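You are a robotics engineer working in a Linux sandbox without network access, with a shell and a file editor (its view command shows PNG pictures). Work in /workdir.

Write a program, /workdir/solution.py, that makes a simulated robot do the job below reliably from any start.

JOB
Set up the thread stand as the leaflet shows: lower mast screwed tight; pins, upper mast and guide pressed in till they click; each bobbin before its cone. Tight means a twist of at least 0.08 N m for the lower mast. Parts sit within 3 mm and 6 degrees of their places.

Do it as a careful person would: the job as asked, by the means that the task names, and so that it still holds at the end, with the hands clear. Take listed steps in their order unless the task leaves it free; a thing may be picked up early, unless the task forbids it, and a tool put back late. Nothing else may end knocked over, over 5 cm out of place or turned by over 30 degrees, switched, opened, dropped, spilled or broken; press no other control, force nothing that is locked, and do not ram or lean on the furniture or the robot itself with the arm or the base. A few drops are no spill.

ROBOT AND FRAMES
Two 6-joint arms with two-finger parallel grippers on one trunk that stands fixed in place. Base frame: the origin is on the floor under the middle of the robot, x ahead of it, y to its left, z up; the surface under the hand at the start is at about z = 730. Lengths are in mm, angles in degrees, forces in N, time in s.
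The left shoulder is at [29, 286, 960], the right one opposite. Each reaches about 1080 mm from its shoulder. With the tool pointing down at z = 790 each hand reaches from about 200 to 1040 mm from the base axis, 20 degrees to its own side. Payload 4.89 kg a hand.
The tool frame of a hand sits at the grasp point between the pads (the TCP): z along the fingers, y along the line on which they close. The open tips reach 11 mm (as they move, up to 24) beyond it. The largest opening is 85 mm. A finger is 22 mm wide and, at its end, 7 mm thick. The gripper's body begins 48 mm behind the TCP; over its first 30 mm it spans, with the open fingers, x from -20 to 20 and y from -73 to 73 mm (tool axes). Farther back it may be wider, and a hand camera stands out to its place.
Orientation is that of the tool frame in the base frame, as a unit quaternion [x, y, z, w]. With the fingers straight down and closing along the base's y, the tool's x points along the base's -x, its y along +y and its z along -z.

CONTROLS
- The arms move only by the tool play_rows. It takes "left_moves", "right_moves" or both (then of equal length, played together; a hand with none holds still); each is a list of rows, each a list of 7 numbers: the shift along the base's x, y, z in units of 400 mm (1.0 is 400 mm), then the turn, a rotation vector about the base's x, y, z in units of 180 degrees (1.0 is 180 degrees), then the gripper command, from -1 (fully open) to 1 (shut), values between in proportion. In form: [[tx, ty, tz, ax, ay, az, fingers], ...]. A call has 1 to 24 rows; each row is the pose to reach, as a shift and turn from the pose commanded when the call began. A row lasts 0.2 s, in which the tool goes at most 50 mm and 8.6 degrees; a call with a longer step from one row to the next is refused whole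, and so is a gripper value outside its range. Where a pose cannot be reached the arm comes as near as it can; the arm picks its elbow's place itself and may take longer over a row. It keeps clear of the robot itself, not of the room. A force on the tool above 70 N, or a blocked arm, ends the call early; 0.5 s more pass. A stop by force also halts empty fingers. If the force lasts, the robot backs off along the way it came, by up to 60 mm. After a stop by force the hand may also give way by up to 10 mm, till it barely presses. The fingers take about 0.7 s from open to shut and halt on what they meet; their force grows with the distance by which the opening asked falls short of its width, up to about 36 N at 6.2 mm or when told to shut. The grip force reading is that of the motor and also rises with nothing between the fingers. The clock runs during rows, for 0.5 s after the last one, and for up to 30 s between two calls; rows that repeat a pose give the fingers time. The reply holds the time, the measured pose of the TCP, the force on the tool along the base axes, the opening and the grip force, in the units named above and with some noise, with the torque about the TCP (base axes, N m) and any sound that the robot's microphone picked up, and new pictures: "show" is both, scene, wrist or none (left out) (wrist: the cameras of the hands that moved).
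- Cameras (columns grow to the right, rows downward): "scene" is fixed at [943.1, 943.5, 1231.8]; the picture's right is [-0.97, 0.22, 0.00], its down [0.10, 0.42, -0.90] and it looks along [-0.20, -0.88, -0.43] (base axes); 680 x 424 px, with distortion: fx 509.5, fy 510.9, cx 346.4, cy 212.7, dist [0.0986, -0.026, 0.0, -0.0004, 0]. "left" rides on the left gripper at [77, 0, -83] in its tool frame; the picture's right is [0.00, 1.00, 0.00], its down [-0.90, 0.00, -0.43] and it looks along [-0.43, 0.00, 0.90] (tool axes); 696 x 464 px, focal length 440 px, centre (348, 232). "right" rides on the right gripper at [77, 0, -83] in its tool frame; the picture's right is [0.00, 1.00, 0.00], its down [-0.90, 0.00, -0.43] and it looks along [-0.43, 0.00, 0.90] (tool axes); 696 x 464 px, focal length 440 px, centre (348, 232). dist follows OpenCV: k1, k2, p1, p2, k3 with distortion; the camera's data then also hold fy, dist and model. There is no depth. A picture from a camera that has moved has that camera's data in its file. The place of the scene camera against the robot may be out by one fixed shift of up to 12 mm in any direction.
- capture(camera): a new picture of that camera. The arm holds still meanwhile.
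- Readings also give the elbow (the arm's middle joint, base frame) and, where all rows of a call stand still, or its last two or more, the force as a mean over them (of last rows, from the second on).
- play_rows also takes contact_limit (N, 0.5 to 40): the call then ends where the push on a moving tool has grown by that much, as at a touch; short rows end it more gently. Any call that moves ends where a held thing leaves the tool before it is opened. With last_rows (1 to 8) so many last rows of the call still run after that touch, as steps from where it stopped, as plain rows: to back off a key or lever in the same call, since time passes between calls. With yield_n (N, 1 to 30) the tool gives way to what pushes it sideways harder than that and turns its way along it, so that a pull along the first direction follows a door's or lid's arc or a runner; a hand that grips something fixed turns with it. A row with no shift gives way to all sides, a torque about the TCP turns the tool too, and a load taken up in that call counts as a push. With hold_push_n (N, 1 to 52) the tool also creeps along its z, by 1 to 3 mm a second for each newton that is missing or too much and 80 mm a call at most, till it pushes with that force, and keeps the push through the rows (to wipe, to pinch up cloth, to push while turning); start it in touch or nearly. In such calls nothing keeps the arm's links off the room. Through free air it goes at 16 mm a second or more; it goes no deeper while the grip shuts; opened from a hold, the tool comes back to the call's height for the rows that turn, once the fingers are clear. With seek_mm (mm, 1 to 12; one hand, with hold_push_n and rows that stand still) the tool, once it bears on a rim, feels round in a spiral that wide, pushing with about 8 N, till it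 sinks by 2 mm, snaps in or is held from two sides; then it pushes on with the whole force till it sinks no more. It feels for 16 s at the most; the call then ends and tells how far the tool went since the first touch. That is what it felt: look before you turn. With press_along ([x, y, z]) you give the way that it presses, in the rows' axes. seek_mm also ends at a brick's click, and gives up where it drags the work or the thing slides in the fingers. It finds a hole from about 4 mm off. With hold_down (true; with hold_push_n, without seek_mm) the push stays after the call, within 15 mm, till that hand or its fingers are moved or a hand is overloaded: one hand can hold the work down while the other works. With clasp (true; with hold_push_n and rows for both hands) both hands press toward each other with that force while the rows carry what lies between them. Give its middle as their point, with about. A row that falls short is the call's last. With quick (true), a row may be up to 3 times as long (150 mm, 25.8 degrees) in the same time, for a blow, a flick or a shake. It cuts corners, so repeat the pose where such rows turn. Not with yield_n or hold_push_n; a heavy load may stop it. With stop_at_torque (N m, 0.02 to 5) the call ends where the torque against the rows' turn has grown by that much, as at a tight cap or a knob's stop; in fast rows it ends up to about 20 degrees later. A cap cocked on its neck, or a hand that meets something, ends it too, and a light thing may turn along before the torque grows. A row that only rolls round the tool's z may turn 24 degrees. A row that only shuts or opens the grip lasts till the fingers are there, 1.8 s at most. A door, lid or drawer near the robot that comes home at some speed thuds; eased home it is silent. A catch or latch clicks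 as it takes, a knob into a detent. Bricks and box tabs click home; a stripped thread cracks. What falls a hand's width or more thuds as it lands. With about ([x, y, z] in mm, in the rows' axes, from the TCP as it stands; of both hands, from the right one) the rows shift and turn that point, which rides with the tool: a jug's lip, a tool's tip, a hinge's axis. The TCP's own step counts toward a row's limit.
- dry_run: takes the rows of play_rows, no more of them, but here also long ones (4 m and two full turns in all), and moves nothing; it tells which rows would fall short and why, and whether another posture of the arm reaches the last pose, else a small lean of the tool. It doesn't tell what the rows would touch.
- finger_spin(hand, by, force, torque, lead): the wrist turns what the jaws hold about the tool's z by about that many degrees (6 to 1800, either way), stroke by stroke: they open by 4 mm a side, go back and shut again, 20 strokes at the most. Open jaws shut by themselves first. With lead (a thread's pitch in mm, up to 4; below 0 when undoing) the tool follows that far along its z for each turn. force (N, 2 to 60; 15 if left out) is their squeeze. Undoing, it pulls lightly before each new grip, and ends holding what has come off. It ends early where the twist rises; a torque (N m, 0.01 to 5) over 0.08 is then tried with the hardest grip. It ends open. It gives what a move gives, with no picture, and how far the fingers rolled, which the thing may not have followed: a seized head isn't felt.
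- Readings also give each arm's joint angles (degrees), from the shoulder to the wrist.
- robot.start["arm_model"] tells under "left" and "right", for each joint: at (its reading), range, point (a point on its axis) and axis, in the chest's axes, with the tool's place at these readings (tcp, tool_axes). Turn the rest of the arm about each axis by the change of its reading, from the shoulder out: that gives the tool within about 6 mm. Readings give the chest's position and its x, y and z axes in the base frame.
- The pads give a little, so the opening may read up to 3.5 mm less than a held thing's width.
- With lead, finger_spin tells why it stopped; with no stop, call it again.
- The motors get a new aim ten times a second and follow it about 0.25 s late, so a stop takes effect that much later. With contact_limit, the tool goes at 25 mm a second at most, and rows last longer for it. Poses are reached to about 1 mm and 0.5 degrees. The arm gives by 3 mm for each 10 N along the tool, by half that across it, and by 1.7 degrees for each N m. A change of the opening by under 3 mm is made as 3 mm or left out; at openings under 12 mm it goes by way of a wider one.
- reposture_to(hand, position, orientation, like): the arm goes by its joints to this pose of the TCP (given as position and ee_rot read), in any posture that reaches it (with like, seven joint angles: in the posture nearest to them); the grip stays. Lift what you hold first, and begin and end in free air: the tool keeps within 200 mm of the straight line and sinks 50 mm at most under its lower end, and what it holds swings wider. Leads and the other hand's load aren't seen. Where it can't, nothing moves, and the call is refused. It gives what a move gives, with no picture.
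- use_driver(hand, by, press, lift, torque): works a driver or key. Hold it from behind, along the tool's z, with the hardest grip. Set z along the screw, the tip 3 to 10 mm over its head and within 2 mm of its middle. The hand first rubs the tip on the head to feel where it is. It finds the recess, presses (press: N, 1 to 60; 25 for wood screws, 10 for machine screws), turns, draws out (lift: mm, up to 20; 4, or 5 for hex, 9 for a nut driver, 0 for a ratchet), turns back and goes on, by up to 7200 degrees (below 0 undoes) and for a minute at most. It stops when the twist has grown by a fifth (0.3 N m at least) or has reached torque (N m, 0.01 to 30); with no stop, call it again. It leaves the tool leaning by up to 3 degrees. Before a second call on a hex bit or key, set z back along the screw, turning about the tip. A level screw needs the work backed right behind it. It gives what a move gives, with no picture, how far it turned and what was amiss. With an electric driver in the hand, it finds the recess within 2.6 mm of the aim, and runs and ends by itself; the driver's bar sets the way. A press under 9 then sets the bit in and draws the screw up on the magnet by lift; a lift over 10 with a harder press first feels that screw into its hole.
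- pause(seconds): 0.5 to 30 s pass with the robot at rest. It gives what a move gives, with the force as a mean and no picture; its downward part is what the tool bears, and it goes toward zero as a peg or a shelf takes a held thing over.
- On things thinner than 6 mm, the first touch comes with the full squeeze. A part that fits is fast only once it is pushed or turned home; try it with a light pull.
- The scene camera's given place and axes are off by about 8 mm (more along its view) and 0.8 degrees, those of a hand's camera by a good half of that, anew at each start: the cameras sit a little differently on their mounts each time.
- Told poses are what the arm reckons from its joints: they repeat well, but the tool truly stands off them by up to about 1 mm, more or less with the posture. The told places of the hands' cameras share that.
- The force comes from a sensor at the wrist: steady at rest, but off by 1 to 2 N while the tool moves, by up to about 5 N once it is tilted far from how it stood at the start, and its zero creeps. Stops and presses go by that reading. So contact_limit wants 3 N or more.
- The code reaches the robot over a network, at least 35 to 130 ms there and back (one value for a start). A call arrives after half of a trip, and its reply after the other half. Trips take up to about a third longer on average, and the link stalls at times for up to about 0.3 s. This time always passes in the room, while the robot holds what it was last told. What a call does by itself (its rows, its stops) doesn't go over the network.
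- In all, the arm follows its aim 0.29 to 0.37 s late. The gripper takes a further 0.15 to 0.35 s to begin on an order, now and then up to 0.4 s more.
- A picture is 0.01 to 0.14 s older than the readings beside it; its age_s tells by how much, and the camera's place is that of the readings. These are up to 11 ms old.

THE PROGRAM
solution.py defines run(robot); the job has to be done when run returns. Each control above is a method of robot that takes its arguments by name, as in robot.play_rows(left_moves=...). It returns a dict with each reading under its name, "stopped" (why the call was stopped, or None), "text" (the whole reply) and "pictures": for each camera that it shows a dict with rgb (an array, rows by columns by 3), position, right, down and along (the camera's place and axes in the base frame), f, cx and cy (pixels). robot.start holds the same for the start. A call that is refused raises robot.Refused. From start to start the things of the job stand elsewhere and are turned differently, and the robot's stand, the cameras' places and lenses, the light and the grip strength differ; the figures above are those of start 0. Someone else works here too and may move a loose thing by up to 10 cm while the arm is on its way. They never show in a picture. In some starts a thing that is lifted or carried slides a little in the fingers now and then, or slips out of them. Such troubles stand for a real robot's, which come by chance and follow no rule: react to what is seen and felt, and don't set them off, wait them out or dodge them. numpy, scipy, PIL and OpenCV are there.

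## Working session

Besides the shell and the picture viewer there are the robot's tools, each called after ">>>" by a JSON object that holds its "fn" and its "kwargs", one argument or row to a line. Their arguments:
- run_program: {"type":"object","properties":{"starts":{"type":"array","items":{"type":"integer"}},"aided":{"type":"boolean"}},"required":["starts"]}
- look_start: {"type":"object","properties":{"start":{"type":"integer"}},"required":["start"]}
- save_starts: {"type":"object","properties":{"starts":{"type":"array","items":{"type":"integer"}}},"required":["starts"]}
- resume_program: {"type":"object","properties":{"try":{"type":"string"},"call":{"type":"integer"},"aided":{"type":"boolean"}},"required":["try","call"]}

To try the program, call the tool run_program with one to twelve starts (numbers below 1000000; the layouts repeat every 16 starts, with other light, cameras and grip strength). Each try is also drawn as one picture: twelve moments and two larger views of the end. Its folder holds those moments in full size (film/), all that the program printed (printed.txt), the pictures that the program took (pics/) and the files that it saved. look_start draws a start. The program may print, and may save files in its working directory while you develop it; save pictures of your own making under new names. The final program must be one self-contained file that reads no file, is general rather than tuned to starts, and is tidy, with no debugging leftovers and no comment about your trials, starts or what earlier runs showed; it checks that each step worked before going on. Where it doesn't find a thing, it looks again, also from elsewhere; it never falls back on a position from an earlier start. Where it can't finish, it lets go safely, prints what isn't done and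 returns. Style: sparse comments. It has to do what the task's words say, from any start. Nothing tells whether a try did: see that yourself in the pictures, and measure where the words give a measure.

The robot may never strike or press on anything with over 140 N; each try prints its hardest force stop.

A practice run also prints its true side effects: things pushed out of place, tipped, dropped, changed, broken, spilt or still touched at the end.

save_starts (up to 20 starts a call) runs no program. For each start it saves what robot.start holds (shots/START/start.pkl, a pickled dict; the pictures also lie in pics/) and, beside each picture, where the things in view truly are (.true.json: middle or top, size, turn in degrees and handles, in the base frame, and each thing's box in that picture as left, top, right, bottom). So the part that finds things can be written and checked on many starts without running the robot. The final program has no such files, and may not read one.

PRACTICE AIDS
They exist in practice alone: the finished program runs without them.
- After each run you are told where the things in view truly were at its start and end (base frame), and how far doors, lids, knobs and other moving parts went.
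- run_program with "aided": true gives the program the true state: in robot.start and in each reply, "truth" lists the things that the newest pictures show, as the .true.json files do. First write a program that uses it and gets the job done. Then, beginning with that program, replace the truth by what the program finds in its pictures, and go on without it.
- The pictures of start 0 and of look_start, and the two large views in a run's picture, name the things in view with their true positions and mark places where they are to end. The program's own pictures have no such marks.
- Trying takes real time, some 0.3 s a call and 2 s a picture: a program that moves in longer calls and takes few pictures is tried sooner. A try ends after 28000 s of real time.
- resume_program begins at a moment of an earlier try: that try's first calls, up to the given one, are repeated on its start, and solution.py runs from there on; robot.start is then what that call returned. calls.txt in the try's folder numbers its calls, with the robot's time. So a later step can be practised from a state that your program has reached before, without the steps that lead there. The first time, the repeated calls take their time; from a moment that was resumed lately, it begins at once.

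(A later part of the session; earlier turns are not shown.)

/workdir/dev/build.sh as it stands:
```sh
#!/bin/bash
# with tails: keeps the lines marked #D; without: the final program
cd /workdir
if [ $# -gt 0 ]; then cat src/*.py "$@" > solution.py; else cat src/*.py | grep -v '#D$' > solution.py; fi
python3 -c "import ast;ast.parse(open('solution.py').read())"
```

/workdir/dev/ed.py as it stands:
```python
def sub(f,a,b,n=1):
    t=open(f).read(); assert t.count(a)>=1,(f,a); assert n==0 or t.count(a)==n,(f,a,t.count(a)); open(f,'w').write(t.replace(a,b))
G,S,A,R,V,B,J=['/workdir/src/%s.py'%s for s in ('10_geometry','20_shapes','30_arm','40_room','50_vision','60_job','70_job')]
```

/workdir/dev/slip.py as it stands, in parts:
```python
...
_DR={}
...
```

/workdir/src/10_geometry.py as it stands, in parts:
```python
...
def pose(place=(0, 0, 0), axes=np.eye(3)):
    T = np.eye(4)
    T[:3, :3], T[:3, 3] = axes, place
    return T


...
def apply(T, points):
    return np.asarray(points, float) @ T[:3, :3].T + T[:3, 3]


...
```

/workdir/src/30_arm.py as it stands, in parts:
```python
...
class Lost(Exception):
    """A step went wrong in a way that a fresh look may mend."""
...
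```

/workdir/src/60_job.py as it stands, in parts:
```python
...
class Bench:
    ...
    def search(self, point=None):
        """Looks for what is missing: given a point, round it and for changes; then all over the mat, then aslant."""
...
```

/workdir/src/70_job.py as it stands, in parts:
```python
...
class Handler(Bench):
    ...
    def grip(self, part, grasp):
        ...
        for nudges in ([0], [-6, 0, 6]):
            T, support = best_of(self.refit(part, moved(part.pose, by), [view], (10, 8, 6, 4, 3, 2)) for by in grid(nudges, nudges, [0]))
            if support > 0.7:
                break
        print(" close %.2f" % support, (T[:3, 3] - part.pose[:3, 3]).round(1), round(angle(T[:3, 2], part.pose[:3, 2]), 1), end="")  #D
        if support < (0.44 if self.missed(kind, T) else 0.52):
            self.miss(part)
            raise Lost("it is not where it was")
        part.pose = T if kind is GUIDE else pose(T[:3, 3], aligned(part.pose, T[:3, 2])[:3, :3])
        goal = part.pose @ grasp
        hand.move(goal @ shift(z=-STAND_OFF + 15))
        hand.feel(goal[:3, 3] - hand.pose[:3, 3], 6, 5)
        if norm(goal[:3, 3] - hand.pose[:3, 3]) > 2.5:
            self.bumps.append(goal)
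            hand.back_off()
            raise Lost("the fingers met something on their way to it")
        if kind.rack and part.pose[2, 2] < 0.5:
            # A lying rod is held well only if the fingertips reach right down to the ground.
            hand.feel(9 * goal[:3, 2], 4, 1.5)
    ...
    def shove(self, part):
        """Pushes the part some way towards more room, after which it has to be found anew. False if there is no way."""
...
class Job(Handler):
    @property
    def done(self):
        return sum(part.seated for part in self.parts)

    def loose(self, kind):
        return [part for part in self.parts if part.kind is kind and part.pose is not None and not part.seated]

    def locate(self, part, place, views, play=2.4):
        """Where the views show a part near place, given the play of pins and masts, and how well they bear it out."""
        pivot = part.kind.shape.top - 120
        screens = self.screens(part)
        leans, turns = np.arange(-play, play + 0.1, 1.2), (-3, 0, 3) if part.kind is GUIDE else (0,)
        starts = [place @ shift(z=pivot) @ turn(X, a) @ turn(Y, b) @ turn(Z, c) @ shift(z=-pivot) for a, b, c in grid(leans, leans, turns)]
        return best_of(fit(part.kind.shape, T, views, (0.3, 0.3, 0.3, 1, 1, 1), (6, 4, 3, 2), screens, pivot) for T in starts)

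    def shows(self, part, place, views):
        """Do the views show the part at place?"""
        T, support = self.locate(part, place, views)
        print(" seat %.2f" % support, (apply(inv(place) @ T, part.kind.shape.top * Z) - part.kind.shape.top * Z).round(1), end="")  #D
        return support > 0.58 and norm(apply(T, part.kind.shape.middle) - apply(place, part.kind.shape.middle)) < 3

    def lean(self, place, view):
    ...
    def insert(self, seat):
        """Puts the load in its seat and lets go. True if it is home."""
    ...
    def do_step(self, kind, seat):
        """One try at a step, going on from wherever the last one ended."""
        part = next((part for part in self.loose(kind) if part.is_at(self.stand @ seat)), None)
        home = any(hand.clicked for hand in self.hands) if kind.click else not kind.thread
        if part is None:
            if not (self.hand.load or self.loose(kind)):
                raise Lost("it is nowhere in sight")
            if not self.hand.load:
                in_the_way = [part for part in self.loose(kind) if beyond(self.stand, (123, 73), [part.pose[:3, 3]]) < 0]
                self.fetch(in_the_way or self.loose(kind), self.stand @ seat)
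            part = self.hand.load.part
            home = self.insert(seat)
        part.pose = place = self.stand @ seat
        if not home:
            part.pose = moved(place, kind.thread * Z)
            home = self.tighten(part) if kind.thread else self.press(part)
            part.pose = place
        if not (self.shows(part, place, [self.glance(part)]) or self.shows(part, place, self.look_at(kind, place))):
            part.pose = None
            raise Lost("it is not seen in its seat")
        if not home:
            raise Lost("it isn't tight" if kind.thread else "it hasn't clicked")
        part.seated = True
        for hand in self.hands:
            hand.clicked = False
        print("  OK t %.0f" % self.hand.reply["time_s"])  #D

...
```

```bash
cd /workdir && cat > /tmp/e.py <<'EOF'
import sys; sys.path.insert(0,'dev')
from ed import *
sub(J,'''        """Do the views show the part at place?"""
        T, support = self.locate(part, place, views)
''','''        """Do the views show the part at place? A pin or mast may lean: what is put on it next draws it upright."""
        T, support = self.locate(part, place, views)
        point = np.zeros(3) if part.kind.rack else part.kind.shape.middle
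''')
sub(J,'''norm(apply(T, part.kind.shape.middle) - apply(place, part.kind.shape.middle)) < 3
''','''norm(apply(T, point) - apply(place, point)) < 3
''')
sub(J,'''        home = any(hand.clicked for hand in self.hands) if kind.click else not kind.thread
''','''        home = self.clicked if kind.click else not kind.thread
''')
sub(J,'''                part.pose = T
                return
        self.search(point)''','''                part.pose = place if self.clicked else T
                return
        self.search(point)''')
sub(J,'''    def loose(self, kind):''','''    @property
    def clicked(self):
        """Has a click been heard in this step?"""
        return any(hand.clicked for hand in self.hands)

    def loose(self, kind):''')
EOF
python3 /tmp/e.py; grep -n "def shove\b" -A3 src/70_job.py | head; cat dev/drop.py | head -40
```

```text
325:    def shove(self, part):
326-        """Pushes the part some way towards more room, after which it has to be found anew. False if there is no way."""
327-        for hand, start, push in islice(self.shoves(part), 1):
328-            print("  SHOVE", part.kind.name, hand.side, push.round(), round(angle(start[:3, 2], -Z)))  #D

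# ---- dev tail: drops some parts on purpose, to practise the recovery
_ins=Job.insert
_DR={}
TRIES=6
def _ins2(j,seat):
    hand=j.hand
    if not _DR:
        rng=np.random.default_rng(int(j.robot.start['pictures']['left']['rgb'].sum())); _DR['rng']=rng
        _DR['steps']={int(rng.choice(s)) for s in DROPS}; print('DROPS',_DR['steps'])
    if j.done in _DR['steps']:
        _DR['steps'].discard(j.done); rng=_DR['rng']; load=hand.load
        for _ in range(400):
            spot=apply(j.mat,[rng.uniform(-300,300),rng.uniform(-100,80),0])
            if clearance(np.array([[[*spot+20*Z,20]]]),solids_of(j.things())+j.ground()[2:])[0]<25: continue
            T=turn(Z,rng.uniform(0,360))@turn(X,rng.uniform(*LEAN))@turn(Z,rng.uniform(0,360))
            T=moved(T,spot+rng.uniform(40,90)*Z-apply(T,load.part.kind.shape.middle))@inv(load.inside)
            if posture(hand.side,T[None])[0][0]<.8 and clearance(hand.balls(T[None],60,load.balls()),j.ground()+j.obstacles(hand))[0]>12:
                try: j.travel(T)
                except Lost: continue
                print(' DROP',load.part.kind.name,apply(inv(j.mat),spot).round())
                hand.set_fingers(load.width+16); hand.play([hand.aim]*2)
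                raise Lost('dropped on purpose')
    return _ins(j,seat)
Job.insert=_ins2
_asm=Job.assemble
def _asm2(j):
    while j.done<18:
        try: _asm(j)
        except Lost as e:
            print('SKIP',e)
            if j.hand.load: j.get_rid()
            kind=STEPS[j.done][0]; p=min((p for p in j.parts if p.kind is kind and not p.seated),key=lambda p:p.pose is not None)
            p.seated=True
            if p.pose is None: p.pose=j.mat@shift(0,0,-300)
Job.assemble=_asm2
DROPS=[(6,),(12,),(13,14,15)]
LEAN=(70,100)
```

```bash
cd /workdir && cat > dev/push.py <<'EOF'


# ---- dev tail: pushes a fallen part once before fetching it
_fetch=Job.fetch
_PU={}
def _fetch2(j,parts,place):
    lying=[p for p in parts if p.pose[2,2]<0.7]
    if lying and _DR and not _PU.get(lying[0].kind.name) and _DR['rng'].uniform()<0.45:
        _PU[lying[0].kind.name]=1
        if j.shove(lying[0]): raise Lost('shoved on purpose')
    return _fetch(j,parts,place)
Job.fetch=_fetch2
TRIES=7
EOF
dev/build.sh dev/rec.py dev/slip.py dev/push.py && cp -r src /tmp/src_033
```

```text
(no output)
```

>>> {"fn": "run_program", "kwargs": {
  "starts": [114,115,116,117,119,120],
  "aided": true
}}

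```text
start 114: the program ran to its end; ended at 892 s after 392 calls; force stops 0; side effects: none; picture: runs/033_start114/film.png
truly, at the start (base frame, mm): stand base middle [425.0, 550.0, 754.0], turned -90.0 degrees; cone holder middle [375.0, 739.0, 759.0], turned -35.0 degrees; red thread cone middle [295.0, 570.0, 786.0], turned 152.0 degrees; spool cap middle [508.0, 352.0, 749.0], turned 105.0 degrees; red wound bobbin middle [551.0, 428.0, 745.0], turned -41.0 degrees; cone holder middle [331.0, 876.0, 759.0], turned -34.0 degrees; cream thread cone middle [444.0, 896.0, 786.0], turned -135.0 degrees; spool cap middle [662.0, 268.0, 740.0], turned 4.0 degrees; cream wound bobbin middle [555.0, 500.0, 745.0], turned -90.0 degrees; cone holder middle [296.0, 676.0, 759.0], turned 94.0 degrees; teal thread cone middle [490.0, 756.0, 786.0], turned 8.0 degrees; teal wound bobbin middle [471.0, 699.0, 745.0], turned -149.0 degrees; spool pin middle [565.0, 855.0, 802.0], turned -90.0 degrees; spool pin middle [565.0, 800.0, 802.0], turned -90.0 degrees; spool pin middle [565.0, 745.0, 802.0], turned -90.0 degrees; lower mast middle [560.0, 275.0, 789.0], turned -90.0 degrees
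truly, at the end (base frame, mm): stand base middle [425.0, 550.0, 754.0], turned -90.0 degrees; red thread cone middle [425.0, 630.0, 806.0], turned 137.0 degrees; spool cap middle [424.0, 630.0, 864.0], turned 150.0 degrees; red wound bobbin middle [373.0, 630.0, 761.0], turned 20.0 degrees; cone holder middle [425.0, 630.0, 775.0], turned -50.0 degrees; cream thread cone middle [424.0, 549.0, 806.0], turned -88.0 degrees; spool cap middle [425.0, 550.0, 864.0], turned 60.0 degrees; cream wound bobbin middle [373.0, 550.0, 761.0], turned -46.0 degrees; teal thread cone middle [425.0, 470.0, 806.0], turned -22.0 degrees; spool cap middle [425.0, 471.0, 864.0], turned -75.0 degrees; lower mast middle [479.0, 550.0, 805.0], turned -60.0 degrees; upper mast middle [479.0, 550.0, 893.0], turned -50.0 degrees; thread guide middle [452.0, 550.0, 948.0], turned -90.0 degrees
0, -0.4] [v72 c272] seat 0.87 [-0.   0.9  0. ]  OK t 640
plan cap left cost 0 tilt -60 tip 13.5 [v73 c274] close 0.90 [ 0. -0.  1.] 0.1 grip 16.6/16.8 31N
 [v74 c279] [v75 c281] hand 0.69 0.69 [0.6 0.1 0.4] -0.1   stand 0.92/0.32 [0.6 0.9 0.2]  lean 0.91 [1.3 0.9 0. ]  sunk 7.8 [0.1 0.5]  left 2.1 [-0.5, 0.7, -0.9] [v76 c288] seat 0.84 [-1.3 -0.6 -0. ]  OK t 669
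plan red bobbin left cost 0 tilt 10 tip 4.5 [v77 c290] close 0.96 [-0.4  0.1 -0.1] 0.0 grip 20.0/19.5 32N
 [v78 c295] [v79 c298] hand 0.90 0.90 [-0.1  0.1 -0.3] -0.2   stand 0.94/0.40 [-0.3 -1.1  0.1]  sunk 1.7 [0.2 0.3]  sunk 7.9 [-0.6  1. ]  left -0.1 [0.1, -1.4, 0.2] [v80 c306] seat 0.95 [-1.3 -0.6  0.1]  OK t 704
plan cream bobbin left cost 0 tilt 10 tip 4.5 [v81 c308] close 0.59 [-0.3  0.3  0.3] 0.0 grip 19.6/19.5 32N
 [v82 c313] [v83 c315] hand 0.87 0.87 [-0.2  0.1 -0.4] -0.2   stand 0.95/0.39 [-0.1  0.6  0.2]  sunk 1.8 [0.3 0.2]  sunk 7.5 [-0.4  0.7]  left 0.3 [0.1, -1.1, 0.1] [v84 c323] seat 0.94 [-0.5 -0.2  0.1]  OK t 739
plan teal bobbin left cost 0 tilt 0 tip 2.5 [v85 c325] close 0.89 [ 0.1  0.6 -0.1] 0.0 grip 20.0/19.5 32N
 [v86 c330] [v87 c333] hand 0.85 0.85 [ 0.   0.1 -0.3] -0.2   stand 0.98/0.12 [ 0.1  0.1 -0. ]  sunk 8.0 [-0.5  0.1]  left 0.1 [0.9, -1.2, -0.6] [v88 c339] seat 0.83 [ 0.  -0.7  0. ]  OK t 776
plan upper mast left cost 0 tilt 0 tip 80.0 [v89 c342] close 0.85 [-0.6  0.3  0. ] 0.0 grip 10.0/10.0 32N
 [v90 c347] DROP upper mast [234.  83.  58.]
upper mast: dropped on purpose
 [v91 c353] [v92 c355] [v93 c357]  spot upper mast 0.84 [235.  83.  62.] 0
   lying upper mast 0.63 new 0.00 [ 302. -130.   -1.] 86
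   lying upper mast 0.61 new 0.00 [120.  16.  10.] 93
   TRUTH teal thread cone [-108.9  154.5    9.1] 0
plan upper mast left cost 0 tilt 0 tip 80.0 [v94 c359] close 0.82 [-0.3  0.2 -0.1] 0.0 grip 9.6/10.0 32N
 [v95 c364] [v96 c366] hand 0.87 0.87 [-0.   0.  -0.1] 0.0   stand 0.96/0.35 [-0.5 -0.4 -0.1]  sunk 7.6 [0.  0.2]  left 11.4 [0.0, -0.7, -0.2]  push left -4.1 True [-0.5, -1.1, 20.4] [v97 c373] seat 0.85 [-0.8  0.2 -0. ]  OK t 849
plan guide left cost 0 tilt 0 tip 5.5 [v98 c376] close 0.78 [-0.6  0.6  0. ] 0.0 grip 15.9/16.0 32N
 [v99 c381] [v100 c384] hand 0.80 0.80 [ 0.1  0.1 -0.4] -0.0   stand 0.97/0.33 [ 0.1 -0.2 -0.1]  lean 0.82 [0.2 0.2 0. ]  sunk 8.5 [ 0.  -0.3]  left 3.5 [-0.3, 0.4, 0.0] [v101 c387] hand 0.83 0.83 [-0.  -0.  -0.1] -0.0   square 0.1  push left -2.4 True [-2.2, -3.5, 0.3] [v102 c391] seat 0.84 [-0.4  0.5 -0.1]  OK t 884
real 1514 s, cpu 79 s

start 115: the program ran to its end; ended at 1262 s after 533 calls; force stops 0; side effects: none; picture: runs/033_start115/film.png
truly, at the start (base frame, mm): stand base middle [747.0, 93.0, 754.0], turned -134.0 degrees; cone holder middle [856.0, 241.0, 759.0], turned -134.0 degrees; red thread cone middle [540.0, -291.0, 786.0], turned -169.0 degrees; spool cap middle [679.0, -140.0, 749.0], turned 174.0 degrees; red wound bobbin middle [978.0, 171.0, 745.0], turned 49.0 degrees; cone holder middle [665.0, 227.0, 756.0], turned -69.0 degrees; cream thread cone middle [953.0, 392.0, 786.0], turned 167.0 degrees; spool cap middle [650.0, -265.0, 749.0], turned -173.0 degrees; cream wound bobbin middle [745.0, -74.0, 745.0], turned -129.0 degrees; cone holder middle [881.0, 310.0, 759.0], turned -143.0 degrees; teal thread cone middle [940.0, 206.0, 786.0], turned -134.0 degrees; spool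 cap middle [576.0, 93.0, 749.0], turned -53.0 degrees; teal wound bobbin middle [848.0, 10.0, 745.0], turned -134.0 degrees; spool pin middle [1060.0, 215.0, 802.0], turned -134.0 degrees; spool pin middle [1022.0, 176.0, 802.0], turned -134.0 degrees; spool pin middle [984.0, 136.0, 802.0], turned -134.0 degrees
truly, at the end (base frame, mm): stand base middle [748.0, 93.0, 754.0], turned -134.0 degrees; cone holder middle [748.0, 92.0, 775.0], turned -74.0 degrees; red thread cone middle [802.0, 149.0, 806.0], turned -161.0 degrees; spool cap middle [748.0, 91.0, 864.0], turned -153.0 degrees; red wound bobbin middle [766.0, 186.0, 761.0], turned 48.0 degrees; cone holder middle [692.0, 35.0, 775.0], turned 7.0 degrees; cream thread cone middle [747.0, 92.0, 806.0], turned 152.0 degrees; spool cap middle [691.0, 35.0, 864.0], turned -158.0 degrees; cream wound bobbin middle [710.0, 128.0, 761.0], turned -142.0 degrees; cone holder middle [803.0, 150.0, 775.0], turned -174.0 degrees; teal thread cone middle [692.0, 35.0, 806.0], turned -149.0 degrees; spool cap middle [803.0, 150.0, 864.0], turned -37.0 degrees; teal wound bobbin middle [655.0, 71.0, 761.0], turned -148.0 degrees; lower mast middle [786.0, 55.0, 805.0], turned -174.0 degrees; upper mast middle [786.0, 55.0, 893.0], turned -105.0 degrees; thread guide middle [767.0, 75.0, 948.0], turned -136.0 degrees
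[v128 c415] seat 0.80 [ 1.1  1.6 -0. ]  OK t 989
plan cap left cost 0 tilt 10 tip 6.1 [v129 c418] close 0.87 [ 0.8  0.4 -0.1] 0.0 grip 16.7/16.8 41N
 [v130 c423] [v131 c425] hand 0.80 0.80 [-0.2  0.8 -0. ] -0.1   stand 0.87/0.16 [-0.2  0.4 -0. ]  lean 0.78 [-1.3 -0.7 -0. ]  sunk 8.3 [-0.3  0.5]  left 0.2 [0.0, -0.7, 1.5] [v132 c432] seat 0.86 [ 0.2 -0.6 -0. ]  OK t 1020
plan red bobbin left cost 0 tilt 20 tip 5.5 [v133 c434] close 0.88 [-0.   0.9  0. ] 0.0 grip 19.7/19.5 41N
 [v134 c439] [v135 c441] hand 0.73 0.73 [0.2 0.8 0.1] -0.2   stand 0.83/0.22 [ 0.4 -0.2  0. ]  sunk 8.1 [-0.1  0.1]  left 0.4 [-0.5, -0.3, 1.1] [v136 c447] seat 0.82 [ 0.3 -0.5  0.1]  OK t 1050
plan cream bobbin left cost 0 tilt 20 tip 5.5 [v137 c449] close 0.87 [-0.3  1.1 -0. ] 0.0 grip 20.5/19.5 41N
 [v138 c454] [v139 c456] hand 0.79 0.79 [ 0.   0.8 -0. ] -0.2   stand 0.65/0.36 [0.3 0.3 0. ]  sunk 1.1 [0.4 0.5]  sunk 8.6 [-0.2  0.5]  left 0.6 [-0.1, -0.3, 1.4] [v140 c464] seat 0.74 [ 0.5 -0.1  0.1]  OK t 1084
plan teal bobbin left cost 0 tilt 10 tip 4.5 [v141 c466] close 0.86 [-0.5  0.6 -0.1] 0.0 grip 20.5/19.5 41N
 [v142 c471] [v143 c473] hand 0.80 0.80 [-0.   0.8 -0.2] -0.0   stand 0.95/0.39 [-0.5 -0.1  0.1]  sunk 8.3 [-0.6  0.3]  left 0.2 [-0.2, -0.8, 1.2] [v144 c479] seat 0.84 [ 0.1 -0.3  0.1]  OK t 1115
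plan upper mast left cost 0 tilt 10 tip 80.2 [v145 c481] close 0.85 [ 0.7  0.4 -0.4] 0.1 grip 10.0/10.0 40N
 [v146 c486] [v147 c488] hand 0.75 0.75 [0.2 0.8 0.1] 0.1   stand 0.90/0.24 [-0.4 -0.3  0. ]  sunk 8.4 [0.6 0.1]  left 10.6 [0.0, -0.2, -0.1]  push left -1.3 True [-2.4, -0.1, 22.4] [v148 c495] seat 0.71 [-1.2 -0.4 -0. ]  OK t 1146
plan guide left cost 0 tilt 0 tip 5.5 [v149 c498] close 0.79 [ 0.2  1.1 -0. ] 0.0 grip 15.7/16.0 40N
 [v150 c503] DROP guide [ 305. -100.  216.]
  !! 505 heard: thud
guide: dropped on purpose
 [v151 c509] [v152 c511] [v153 c513]  spot guide 0.73 [301. -90.   6.] 0
   lying guide 0.57 new 0.00 [316. -67.  20.] 162
   lying guide 0.61 new 0.00 [314. -67.  28.] 156
   TRUTH teal wound bobbin [157.6 181.6  13.8] 0
plan guide left cost 0 tilt 0 tip 5.5 [v154 c515] close 0.83 [0.  1.2 0.1] 0.0 grip 15.7/16.0 41N
 [v155 c520] [v156 c523] hand 0.70 0.70 [ 0.1  0.8 -0.2] -0.0   stand 0.95/0.26 [ 0.1 -0.1 -0.1]  lean 0.79 [-0.3  1.2  0. ]  sunk 7.8 [0.2 0.3]  left 4.2 [-1.3, 2.2, 0.6] [v157 c527] hand 0.73 0.73 [-0.1  0.2  0.1] -0.2   square 0.3  push left -1.9 True [-3.6, 4.6, 27.3] [v158 c532] seat 0.79 [-0.6 -0.5 -0.1]  OK t 1255
real 2114 s, cpu 292 s

start 116: the program ran to its end; ended at 2119 s after 790 calls; force stops 0; side effects: none; picture: runs/033_start116/film.png
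truly, at the start (base frame, mm): stand base middle [375.0, 600.0, 754.0], turned -90.0 degrees; cone holder middle [350.0, 782.0, 759.0], turned -90.0 degrees; red thread cone middle [655.0, 318.0, 777.0], turned -55.0 degrees; spool cap middle [261.0, 694.0, 749.0], turned 151.0 degrees; red wound bobbin middle [544.0, 519.0, 745.0], turned -162.0 degrees; cone holder middle [285.0, 932.0, 759.0], turned -19.0 degrees; cream thread cone middle [407.0, 936.0, 786.0], turned 161.0 degrees; spool cap middle [572.0, 259.0, 746.0], turned 104.0 degrees; cream wound bobbin middle [477.0, 473.0, 745.0], turned -133.0 degrees; cone holder middle [261.0, 838.0, 759.0], turned 48.0 degrees; teal thread cone middle [456.0, 799.0, 786.0], turned -93.0 degrees; spool cap middle [210.0, 537.0, 740.0], turned 75.0 degrees; teal wound bobbin middle [505.0, 610.0, 745.0], turned -90.0 degrees; spool pin middle [515.0, 905.0, 802.0], turned -90.0 degrees; spool pin middle [515.0, 850.0, 802.0], turned -90.0 degrees; spool pin middle [515.0, 795.0, 802.0], turned -90.0 degrees
truly, at the end (base frame, mm): stand base middle [375.0, 600.0, 754.0], turned -90.0 degrees; cone holder middle [375.0, 680.0, 775.0], turned -89.0 degrees; red thread cone middle [375.0, 680.0, 806.0], turned -21.0 degrees; spool cap middle [376.0, 600.0, 864.0], turned 121.0 degrees; red wound bobbin middle [323.0, 680.0, 761.0], turned -162.0 degrees; cone holder middle [375.0, 600.0, 775.0], turned 9.0 degrees; cream thread cone middle [375.0, 600.0, 806.0], turned -169.0 degrees; spool cap middle [375.0, 680.0, 864.0], turned 168.0 degrees; cream wound bobbin middle [323.0, 600.0, 761.0], turned 48.0 degrees; cone holder middle [375.0, 520.0, 775.0], turned -149.0 degrees; teal thread cone middle [376.0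, 521.0, 806.0], turned -109.0 degrees; spool cap middle [375.0, 521.0, 864.0], turned 46.0 degrees; teal wound bobbin middle [323.0, 520.0, 761.0], turned 104.0 degrees; lower mast middle [429.0, 600.0, 805.0], turned -45.0 degrees; upper mast middle [429.0, 600.0, 893.0], turned -45.0 degrees; thread guide middle [339.0, 429.0, 768.0], turned -123.0 degrees
5 c500] [v146 c502] [v147 c504] [v148 c506] [v149 c508] [v150 c510] [v151 c512] [v152 c514] [v153 c516] [v154 c518] [v155 c520] [v156 c522] [v157 c524] [v158 c526] [v159 c528] [v160 c530] [v161 c532] [v162 c534] [v163 c536] [v164 c538] [v165 c540] [v166 c542] [v167 c544] [v168 c546] [v169 c548]guide: it is nowhere in sight
 [v170 c550] [v171 c552] [v172 c554]   lying guide 0.64 new 0.00 [ -3. -53.  36.] 148
   lying guide 0.63 new 0.00 [ 11. -54.  45.] 140
 [v173 c556] [v174 c558] [v175 c560] [v176 c562] [v177 c564] [v178 c566] [v179 c568] [v180 c570] [v181 c572] [v182 c574] [v183 c576] [v184 c578] [v185 c580] [v186 c582] [v187 c584] [v188 c586] [v189 c588] [v190 c590] [v191 c592] [v192 c594] [v193 c596] [v194 c598] [v195 c600] [v196 c602] [v197 c604] [v198 c606] [v199 c608]guide: it is nowhere in sight
 [v200 c610] [v201 c612] [v202 c614]   lying guide 0.57 new 0.00 [ -3. -54.  34.] 146
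   lying guide 0.62 new 0.00 [ 11. -54.  44.] 141
 [v203 c616] [v204 c618] [v205 c620] [v206 c622] [v207 c624] [v208 c626] [v209 c628] [v210 c630] [v211 c632] [v212 c634] [v213 c636] [v214 c638] [v215 c640] [v216 c642] [v217 c644] [v218 c646] [v219 c648] [v220 c650] [v221 c652] [v222 c654] [v223 c656] [v224 c658] [v225 c660] [v226 c662] [v227 c664] [v228 c666] [v229 c668]guide: it is nowhere in sight
 [v230 c670] [v231 c672] [v232 c674]   lying guide 0.56 new 0.00 [ -3. -54.  35.] 144
   lying guide 0.63 new 0.00 [ 12. -55.  43.] 139
 [v233 c676] [v234 c678] [v235 c680] [v236 c682] [v237 c684] [v238 c686] [v239 c688] [v240 c690] [v241 c692] [v242 c694] [v243 c696]   lying guide 0.56 new 0.47 [ 11. -47.  37.] 159
 [v244 c698] [v245 c700] [v246 c702] [v247 c704] [v248 c706] [v249 c708] [v250 c710] [v251 c712] [v252 c714] [v253 c716] [v254 c718] [v255 c720] [v256 c722] [v257 c724] [v258 c726] [v259 c728]guide: it is nowhere in sight
 [v260 c730] [v261 c732] [v262 c734]   lying guide 0.56 new 0.00 [ -3. -54.  35.] 145
   lying guide 0.61 new 0.00 [ 10. -51.  35.] 147
 [v263 c736] [v264 c738] [v265 c740] [v266 c742] [v267 c744] [v268 c746] [v269 c748] [v270 c750] [v271 c752] [v272 c754] [v273 c756] [v274 c758] [v275 c760] [v276 c762] [v277 c764] [v278 c766] [v279 c768] [v280 c770] [v281 c772]   lying guide 0.55 new 0.49 [ 11. -58.  43.] 139
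 [v282 c774] [v283 c776] [v284 c778] [v285 c780] [v286 c782] [v287 c784] [v288 c786] [v289 c788]guide: it is nowhere in sight
SKIP the guide could not be fitted
Stopped: the guide could not be fitted. Not done: guide
real 3629 s, cpu 1319 s

start 117: the program ran to its end; ended at 2468 s after 936 calls; force stops 0; side effects: ts red on the floor; picture: runs/033_start117/film.png
truly, at the start (base frame, mm): stand base middle [760.0, 88.0, 754.0], turned -135.0 degrees; cone holder middle [876.0, 224.0, 759.0], turned 65.0 degrees; red thread cone middle [567.0, 89.0, 786.0], turned -135.0 degrees; spool cap middle [650.0, -128.0, 749.0], turned -62.0 degrees; red wound bobbin middle [902.0, 46.0, 745.0], turned -135.0 degrees; cone holder middle [919.0, 382.0, 759.0], turned -134.0 degrees; cream thread cone middle [1048.0, 335.0, 786.0], turned -140.0 degrees; spool cap middle [707.0, 244.0, 746.0], turned -32.0 degrees; cream wound bobbin middle [769.0, -84.0, 745.0], turned 161.0 degrees; cone holder middle [814.0, 358.0, 756.0], turned 10.0 degrees; teal thread cone middle [955.0, 198.0, 786.0], turned -135.0 degrees; spool cap middle [722.0, -122.0, 749.0], turned 166.0 degrees; teal wound bobbin middle [859.0, 3.0, 745.0], turned -135.0 degrees; spool pin middle [1075.0, 205.0, 802.0], turned -135.0 degrees; spool pin middle [1036.0, 166.0, 802.0], turned -135.0 degrees; spool pin middle [997.0, 127.0, 802.0], turned -135.0 degrees
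truly, at the end (base frame, mm): stand base middle [761.0, 88.0, 754.0], turned -135.0 degrees; cone holder middle [817.0, 145.0, 775.0], turned 65.0 degrees; spool cap middle [817.0, 145.0, 862.0], turned -32.0 degrees; red wound bobbin middle [780.0, 182.0, 761.0], turned -118.0 degrees; cone holder middle [704.0, 31.0, 775.0], turned -104.0 degrees; cream thread cone middle [760.0, 89.0, 806.0], turned 174.0 degrees; spool cap middle [762.0, 89.0, 864.0], turned -49.0 degrees; cream wound bobbin middle [723.0, 125.0, 761.0], turned 148.0 degrees; cone holder middle [761.0, 88.0, 775.0], turned 83.0 degrees; teal thread cone middle [703.0, 32.0, 806.0], turned -135.0 degrees; spool cap middle [705.0, 31.0, 864.0], turned -178.0 degrees; teal wound bobbin middle [667.0, 68.0, 761.0], turned -150.0 degrees; spool pin middle [817.0, 145.0, 806.0], turned -135.0 degrees; lower mast middle [799.0, 50.0, 805.0], turned -121.0 degrees; upper mast middle [799.0, 50.0, 893.0], turned 115.0 degrees; thread guide middle [780.0, 70.0, 948.0], turned -135.0 degrees
0.5  0.6]  left -0.2 [1.9, -1.0, 1.1] [v306 c785] seat 0.94 [ 0.1 -1.2  0.1]  OK t 2083
plan teal bobbin left cost 0 tilt 10 tip 4.5 [v307 c787] close 0.89 [-0.3  0.1  0.1] 0.0 grip 20.5/19.5 28N
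 [v308 c792] [v309 c794] hand 0.87 0.87 [-0.2 -0.1 -0.4] -0.2   stand 0.99/0.38 [-0.2  0.2  0.2]  sunk 1.6 [ 0.5 -0.1]  sunk 8.1 [-0.4  0.4]  left -0.1 [1.3, -0.4, 0.4] [v310 c802] seat 0.93 [ 0.2 -0.4  0.1]  OK t 2115
plan upper mast left cost 0 tilt 10 tip 80.2 [v311 c804] close 0.90 [-0.   0.1  0.2] 0.0 grip 9.9/10.0 29N
 [v312 c809] DROP upper mast [162. 158.  74.]
upper mast: dropped on purpose
 [v313 c815] [v314 c817] [v315 c819]   lying upper mast 0.83 new 0.00 [156. 155.   8.] 92
   lying upper mast 0.55 new 0.00 [10. 44.  3.] 90
 [v316 c823] [v317 c825] [v318 c827] [v319 c829] [v320 c831] [v321 c833] [v322 c835] [v323 c837] [v324 c839] [v325 c841] [v326 c843] [v327 c845] [v328 c847] [v329 c849]  spot upper mast 0.83 [114. 110.   6.] 91
   lying upper mast 0.81 new 0.76 [156. 155.   8.] 92
   lying upper mast 0.56 new 0.56 [140. 139.  54.] 119
   TRUTH cone holder [-74.9 121.3  30.2] 0
  SHOVE upper mast left [-68. -39.   0.] 0
upper mast: shoved on purpose
 [v330 c858] [v331 c860] [v332 c862]   lying upper mast 0.85 new 0.00 [215. 105.   8.] 91
   lying upper mast 0.57 new 0.00 [213. 105.   8.] 87
 [v333 c865] [v334 c867] [v335 c869] [v336 c871] [v337 c873] [v338 c875] [v339 c877] [v340 c879] [v341 c881] [v342 c883] [v343 c885] [v344 c887] [v345 c889] [v346 c891]  spot upper mast 0.85 [161.  76.   6.] 91
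   lying upper mast 0.80 new 0.75 [215. 105.   7.] 91
   lying upper mast 0.61 new 0.56 [218. 100.  14.] 94
   TRUTH cone holder [-16.5 130.2  30.4] 0
plan upper mast left cost 0 tilt 90 tip 90.0 [v347 c894] close 0.80 [-0.5  0.3  0.1] 0.0 grip 9.9/10.0 29N
 [v348 c900] [v349 c903] hand 0.86 0.86 [ 0.  -0.1 -0.1] -0.1   sunk 2.1 [-0.4 -0.5]  sunk 8.0 [-0.8  0.3]  left 11.0 [-0.8, 2.0, -4.9]  push left -1.8 True [-0.3, 2.0, -3.8] [v350 c911] seat 0.89 [ 0.6 -1.5 -0.7]  OK t 2400
plan guide left cost 0 tilt 10 tip 7.6 [v351 c914] close 0.88 [-0.5 -0.1 -0.2] 0.0 grip 16.1/16.0 29N
 [v352 c919] [v353 c922] hand 0.80 0.80 [ 0.  -0.1 -0.2] -0.1   stand 0.99/0.24 [-0.3  0.2 -0. ]  lean 0.84 [-0.7  0.5 -0. ]  sunk 8.1 [0.  0.1]  left 3.9 [2.2, -0.8, -1.9] [v354 c925] hand 0.79 0.79 [-0.  0. -0.] -0.1   square 0.4  push left -5.1 False [1.9, -0.6, 18.1]  PRESS 28 True [0.6, 1.0, 25.3] -12.6 [v355 c935] seat 0.90 [ 0.1 -0.6 -0.2]  OK t 2460
real 3870 s, cpu 1128 s

start 119: the program ran to its end; ended at 1178 s after 512 calls; force stops 1, the hardest at 70 N; side effects: none; picture: runs/033_start119/film.png
truly, at the start (base frame, mm): stand base middle [425.0, 550.0, 754.0], turned -90.0 degrees; cone holder middle [388.0, 745.0, 759.0], turned -104.0 degrees; red thread cone middle [342.0, 263.0, 786.0], turned -125.0 degrees; spool cap middle [505.0, 352.0, 749.0], turned -62.0 degrees; red wound bobbin middle [581.0, 457.0, 745.0], turned 137.0 degrees; cone holder middle [595.0, 950.0, 759.0], turned 15.0 degrees; cream thread cone middle [305.0, 720.0, 786.0], turned 164.0 degrees; spool cap middle [294.0, 351.0, 749.0], turned 65.0 degrees; cream wound bobbin middle [555.0, 500.0, 745.0], turned -90.0 degrees; cone holder middle [680.0, 818.0, 750.0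], turned -117.0 degrees; teal thread cone middle [485.0, 765.0, 786.0], turned -90.0 degrees; spool cap middle [570.0, 163.0, 749.0], turned -62.0 degrees; teal wound bobbin middle [555.0, 560.0, 745.0], turned -90.0 degrees; spool pin middle [565.0, 855.0, 802.0], turned -90.0 degrees; spool pin middle [565.0, 800.0, 802.0], turned -90.0 degrees; spool pin middle [565.0, 745.0, 802.0], turned -90.0 degrees
truly, at the end (base frame, mm): stand base middle [425.0, 550.0, 754.0], turned -90.0 degrees; cone holder middle [425.0, 470.0, 775.0], turned -129.0 degrees; red thread cone middle [425.0, 629.0, 806.0], turned -65.0 degrees; spool cap middle [426.0, 629.0, 864.0], turned -18.0 degrees; red wound bobbin middle [373.0, 630.0, 761.0], turned -143.0 degrees; cone holder middle [425.0, 630.0, 775.0], turned 19.0 degrees; cream thread cone middle [424.0, 550.0, 806.0], turned -167.0 degrees; spool cap middle [426.0, 470.0, 864.0], turned 66.0 degrees; cream wound bobbin middle [373.0, 550.0, 761.0], turned -47.0 degrees; cone holder middle [425.0, 550.0, 775.0], turned -101.0 degrees; teal thread cone middle [425.0, 471.0, 806.0], turned -105.0 degrees; spool cap middle [424.0, 550.0, 864.0], turned -2.0 degrees; teal wound bobbin middle [373.0, 470.0, 761.0], turned 119.0 degrees; lower mast middle [479.0, 550.0, 805.0], turned -57.0 degrees; upper mast middle [479.0, 550.0, 893.0], turned -53.0 degrees; thread guide middle [452.0, 550.0, 948.0], turned -90.0 degrees
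/0.35 [-0.3 -0.1 -0. ]  lean 0.78 [-0.7 -0.1 -0. ]  sunk 7.3 [-0.3  0.6]  left 0.4 [-0.6, 0.0, 0.1] [v110 c392] seat 0.84 [-1.1 -0.8  0.1]  OK t 930
plan cap left cost 0 tilt 10 tip 6.1 [v111 c395] close 0.87 [0.1 0.6 0. ] 0.0 grip 16.8/16.8 43N
 [v112 c400] [v113 c402] hand 0.75 0.75 [ 0.  -0.3 -0.2] -0.0   stand 0.96/0.34 [-0.   1.  -0.1]  lean 0.92 [0.2 0.8 0. ]  sunk 7.5 [ 0.2 -0.2]  left 1.3 [-1.0, -0.4, 1.9] [v114 c408] seat 0.83 [-0.4  0.4  0.1]  OK t 961
plan red bobbin left cost 0 tilt 10 tip 4.5 [v115 c411] close 0.90 [-0.4  0.2  0. ] 0.0 grip 19.9/19.5 43N
 [v116 c416] [v117 c419] hand 0.88 0.88 [ 0.1 -0.4 -0.3] -0.2   stand 0.97/0.37 [ 0.  -0.9  0.1]  sunk 8.5 [ 0.1 -0.2]  left -0.7 [-1.1, -0.1, 0.5] [v118 c425] seat 0.94 [-0.4 -0.2  0.1]  OK t 999
plan cream bobbin left cost 0 tilt 10 tip 4.5 [v119 c427] close 0.60 [-0.1  0.2  0. ] 0.0 grip 19.7/19.5 43N
 [v120 c432] [v121 c434] hand 0.80 0.80 [-0.8 -0.5 -1. ] -0.3   stand 0.99/0.43 [ 0.  -0.1  0.3]  sunk 8.0 [ 0.6 -0. ]  left -0.7 [-1.0, -0.8, 3.0] [v122 c440] seat 0.91 [-0.7 -0.4  0.1]  OK t 1030
plan teal bobbin left cost 0 tilt 0 tip 2.5 [v123 c442] close 0.94 [-0.5  0.3 -0. ] 0.0 grip 20.4/19.5 43N
 [v124 c447] [v125 c450] hand 0.89 0.89 [-0.1 -0.4 -0.4] -0.1   stand 0.99/0.20 [ 0.2  0.8 -0. ]  sunk 8.0 [0.1 0.3]  left 0.9 [-1.0, 0.0, 0.3] [v126 c456] seat 0.92 [-0.2 -0.2  0. ]  OK t 1066
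plan upper mast left cost 0 tilt 0 tip 80.0 [v127 c459] close 0.86 [-0.   0.3  0. ] 0.0 grip 10.1/10.0 43N
 [v128 c464] [v129 c466] hand 0.42 0.64 [-1.6 -0.2 18.7] -10.9 SLID [v130 c468] hand 0.86 0.86 [-0. -0.  0.] 0.0   stand 0.97/0.42 [-0.2 -0.6 -0.1]  sunk 7.7 [0.1 1. ]  left 11.3 [-0.8, -0.2, -0.4]  push left 0.4 True [-2.3, 0.0, 1.5] [v131 c474] seat 0.88 [-1.  -0.7 -0. ]  OK t 1103
plan guide left cost 0 tilt 0 tip 5.5 [v132 c478] close 0.80 [ 0.3 -0.1  0.1] 0.0 grip 15.6/16.0 43N
 [v133 c483] DROP guide [328. -32.  60.]
guide: dropped on purpose
 [v134 c489] [v135 c491] [v136 c493]  spot guide 0.84 [340. -10.   5.] 0
   TRUTH cone holder [ 11.2 243.7  27.4] 0
plan guide left cost 0 tilt 0 tip 5.5 [v137 c495] close 0.84 [ 0.4 -0.4  0.2] 0.0 grip 15.6/16.0 43N
 [v138 c500] [v139 c502] hand 0.84 0.84 [ 0.3 -0.5 -0.2] 0.0   stand 0.94/0.29 [-0.   0.1 -0.1]  lean 0.83 [-0.6  1.4  0. ]  sunk 7.5 [ 0.4 -0.4]  left 4.3 [-1.9, 0.0, 0.2] [v140 c506] hand 0.84 0.84 [-0.  0. -0.] -0.0   square 0.2  push left -1.1 True [-2.4, -0.7, 0.8] [v141 c510] seat 0.82 [-1.4 -0.3 -0.3]  OK t 1168
real 1893 s, cpu 134 s

start 120: the program ran to its end; ended at 986 s after 429 calls; force stops 0; side effects: none; picture: runs/033_start120/film.png
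truly, at the start (base frame, mm): stand base middle [725.0, 53.0, 754.0], turned -135.0 degrees; cone holder middle [836.0, 199.0, 759.0], turned -135.0 degrees; red thread cone middle [682.0, -204.0, 786.0], turned -43.0 degrees; spool cap middle [498.0, -258.0, 749.0], turned 134.0 degrees; red wound bobbin middle [753.0, -138.0, 745.0], turned -179.0 degrees; cone holder middle [973.0, 225.0, 759.0], turned 108.0 degrees; cream thread cone middle [1040.0, 277.0, 786.0], turned -9.0 degrees; spool cap middle [680.0, 162.0, 749.0], turned 24.0 degrees; cream wound bobbin middle [731.0, -93.0, 745.0], turned -64.0 degrees; cone holder middle [770.0, 315.0, 756.0], turned 156.0 degrees; teal thread cone middle [908.0, 133.0, 786.0], turned 60.0 degrees; spool cap middle [437.0, -168.0, 749.0], turned -169.0 degrees; teal wound bobbin middle [824.0, -32.0, 745.0], turned -135.0 degrees; spool pin middle [1039.0, 169.0, 802.0], turned -135.0 degrees; spool pin middle [1001.0, 131.0, 802.0], turned -135.0 degrees; spool pin middle [962.0, 92.0, 802.0], turned -135.0 degrees
truly, at the end (base frame, mm): stand base middle [725.0, 53.0, 754.0], turned -135.0 degrees; cone holder middle [725.0, 52.0, 775.0], turned -75.0 degrees; red thread cone middle [782.0, 110.0, 806.0], turned -43.0 degrees; spool cap middle [782.0, 109.0, 864.0], turned 165.0 degrees; red wound bobbin middle [745.0, 146.0, 761.0], turned 165.0 degrees; cone holder middle [782.0, 109.0, 775.0], turned 93.0 degrees; cream thread cone middle [725.0, 52.0, 806.0], turned 180.0 degrees; spool cap middle [668.0, -4.0, 864.0], turned 9.0 degrees; cream wound bobbin middle [688.0, 90.0, 761.0], turned -95.0 degrees; cone holder middle [668.0, -3.0, 775.0], turned -130.0 degrees; teal thread cone middle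 [669.0, -4.0, 806.0], turned 45.0 degrees; spool cap middle [724.0, 53.0, 864.0], turned -139.0 degrees; teal wound bobbin middle [632.0, 33.0, 761.0], turned -150.0 degrees; lower mast middle [763.0, 15.0, 805.0], turned -115.0 degrees; upper mast middle [763.0, 15.0, 893.0], turned -107.0 degrees; thread guide middle [744.0, 34.0, 948.0], turned -137.0 degrees
n left cost 0 tilt 20 tip 5.5 [v80 c301] close 0.95 [-0.4 -0.  -0. ] 0.0 grip 20.4/19.5 29N
 [v81 c306] [v82 c309] hand 0.86 0.86 [-0.  -0.2 -0.3] -0.3   stand 0.90/0.24 [-0.1 -0.3  0. ]  sunk 0.9 [-0.2 -0.1]  sunk 1.1 [-0.1  0.2]  sunk 0.9 [-0.1 -0.5]  sunk 0.3 [1.1 0.2]  sunk 1.5 [-0.6  0.7]  sunk -0.4 [ 0.9 -1.4]  sunk 0.8 [0.2 1. ]  sunk 1.2 [-1.  0.]  sunk -0.6 [ 2.  -1.2]  sunk 1.2 [-0.9  0.6]  sunk 0.3 [ 0.1 -0.8]  sunk -0.3 [2.7 0.8]  sunk 0.2 [-1.7  1.3]  sunk -0.4 [ 2.5 -2.2]  sunk -0.5 [0.1 2.9]  sunk -0.4 [-1.1 -2. ]red bobbin: it doesn't go in
 [v83 c344] hand 0.88 0.88 [ 0.1 -0.  -0.1] -0.2   stand 0.90/0.24 [-0.  -0.1  0. ]  sunk 8.2 [-0.6  0. ]  left 0.0 [0.3, -1.2, 1.5] [v84 c350] seat 0.91 [-0.2 -0.1  0.1]  OK t 806
plan cream bobbin left cost 0 tilt 20 tip 5.5 [v85 c352] close 0.92 [-0.2 -0.1  0. ] 0.0 grip 20.0/19.5 30N
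 [v86 c357] [v87 c359] hand 0.87 0.87 [-0.  -0.3 -0.2] -0.2   stand 0.81/0.37 [0.3 0.4 0.2]  sunk 6.9 [-0.2 -0.1]  left 0.2 [0.3, -0.9, 1.9] [v88 c365] seat 0.87 [ 0.2 -0.5  0.1]  OK t 838
plan teal bobbin left cost 0 tilt 10 tip 4.5 [v89 c367] close 0.88 [-0.1 -0.1  0.1] 0.0 grip 20.4/19.5 29N
 [v90 c372] [v91 c374] hand 0.86 0.86 [-0.  -0.3 -0.3] -0.1   stand 0.97/0.39 [-0.   0.   0.2]  sunk 8.1 [-0.2 -0.2]  left 0.0 [0.3, -0.8, 1.7] [v92 c380] seat 0.94 [ 0.5 -0.1  0.1]  OK t 868
plan upper mast left cost 0 tilt 10 tip 80.2 [v93 c382] close 0.93 [-0.2 -0.  -0.1] 0.0 grip 10.0/10.0 29N
 [v94 c387] [v95 c389] hand 0.83 0.83 [-0.1 -0.2 -0.1] -0.0   stand 0.96/0.23 [-0.4  0.2 -0. ]  sunk 7.6 [-0.1 -0.4]  left 11.4 [-0.1, -0.8, -0.2]  push left -0.5 True [-3.6, 0.5, 1.7] [v96 c395] seat 0.82 [-0.2 -0.7  0. ]  OK t 898
plan guide left cost 0 tilt 0 tip 5.5 [v97 c398] close 0.81 [ 0.  -0.1 -0.1] 0.0 grip 15.6/16.0 29N
 [v98 c403]  !! 404 stopped in row 11 (left hand): the held thing left the tool; the commanded pose is now the measured one
guide: it slipped out of the fingers
 [v99 c407] [v100 c409] [v101 c411]  spot guide 0.86 [138. -17.   6.] 0
   TRUTH cone holder [38.6 66.5 27.4] 0
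plan guide left cost 0 tilt 10 tip 7.6 [v102 c413] close 0.74 [-0.2  0.  -0. ] 0.0 grip 15.6/16.0 29N
 [v103 c418] [v104 c420] hand 0.45 0.75 [-0.2 -0.2 -0.1] -2.3 SLID  stand 0.80/0.12 [ 0.  -0.1  0. ]  lean 0.81 [-0.6  0.4  0.1]  sunk 8.6 [ 0.2 -0.2]  left 3.4 [0.3, -0.8, 0.5] [v105 c423] hand 0.78 0.78 [0. 0. 0.] -0.0   square 0.2  push left -3.0 True [-3.2, 0.8, 25.0] [v106 c428] seat 0.76 [ 0.3 -0.1 -0.2]  OK t 978
real 1729 s, cpu 125 s
```

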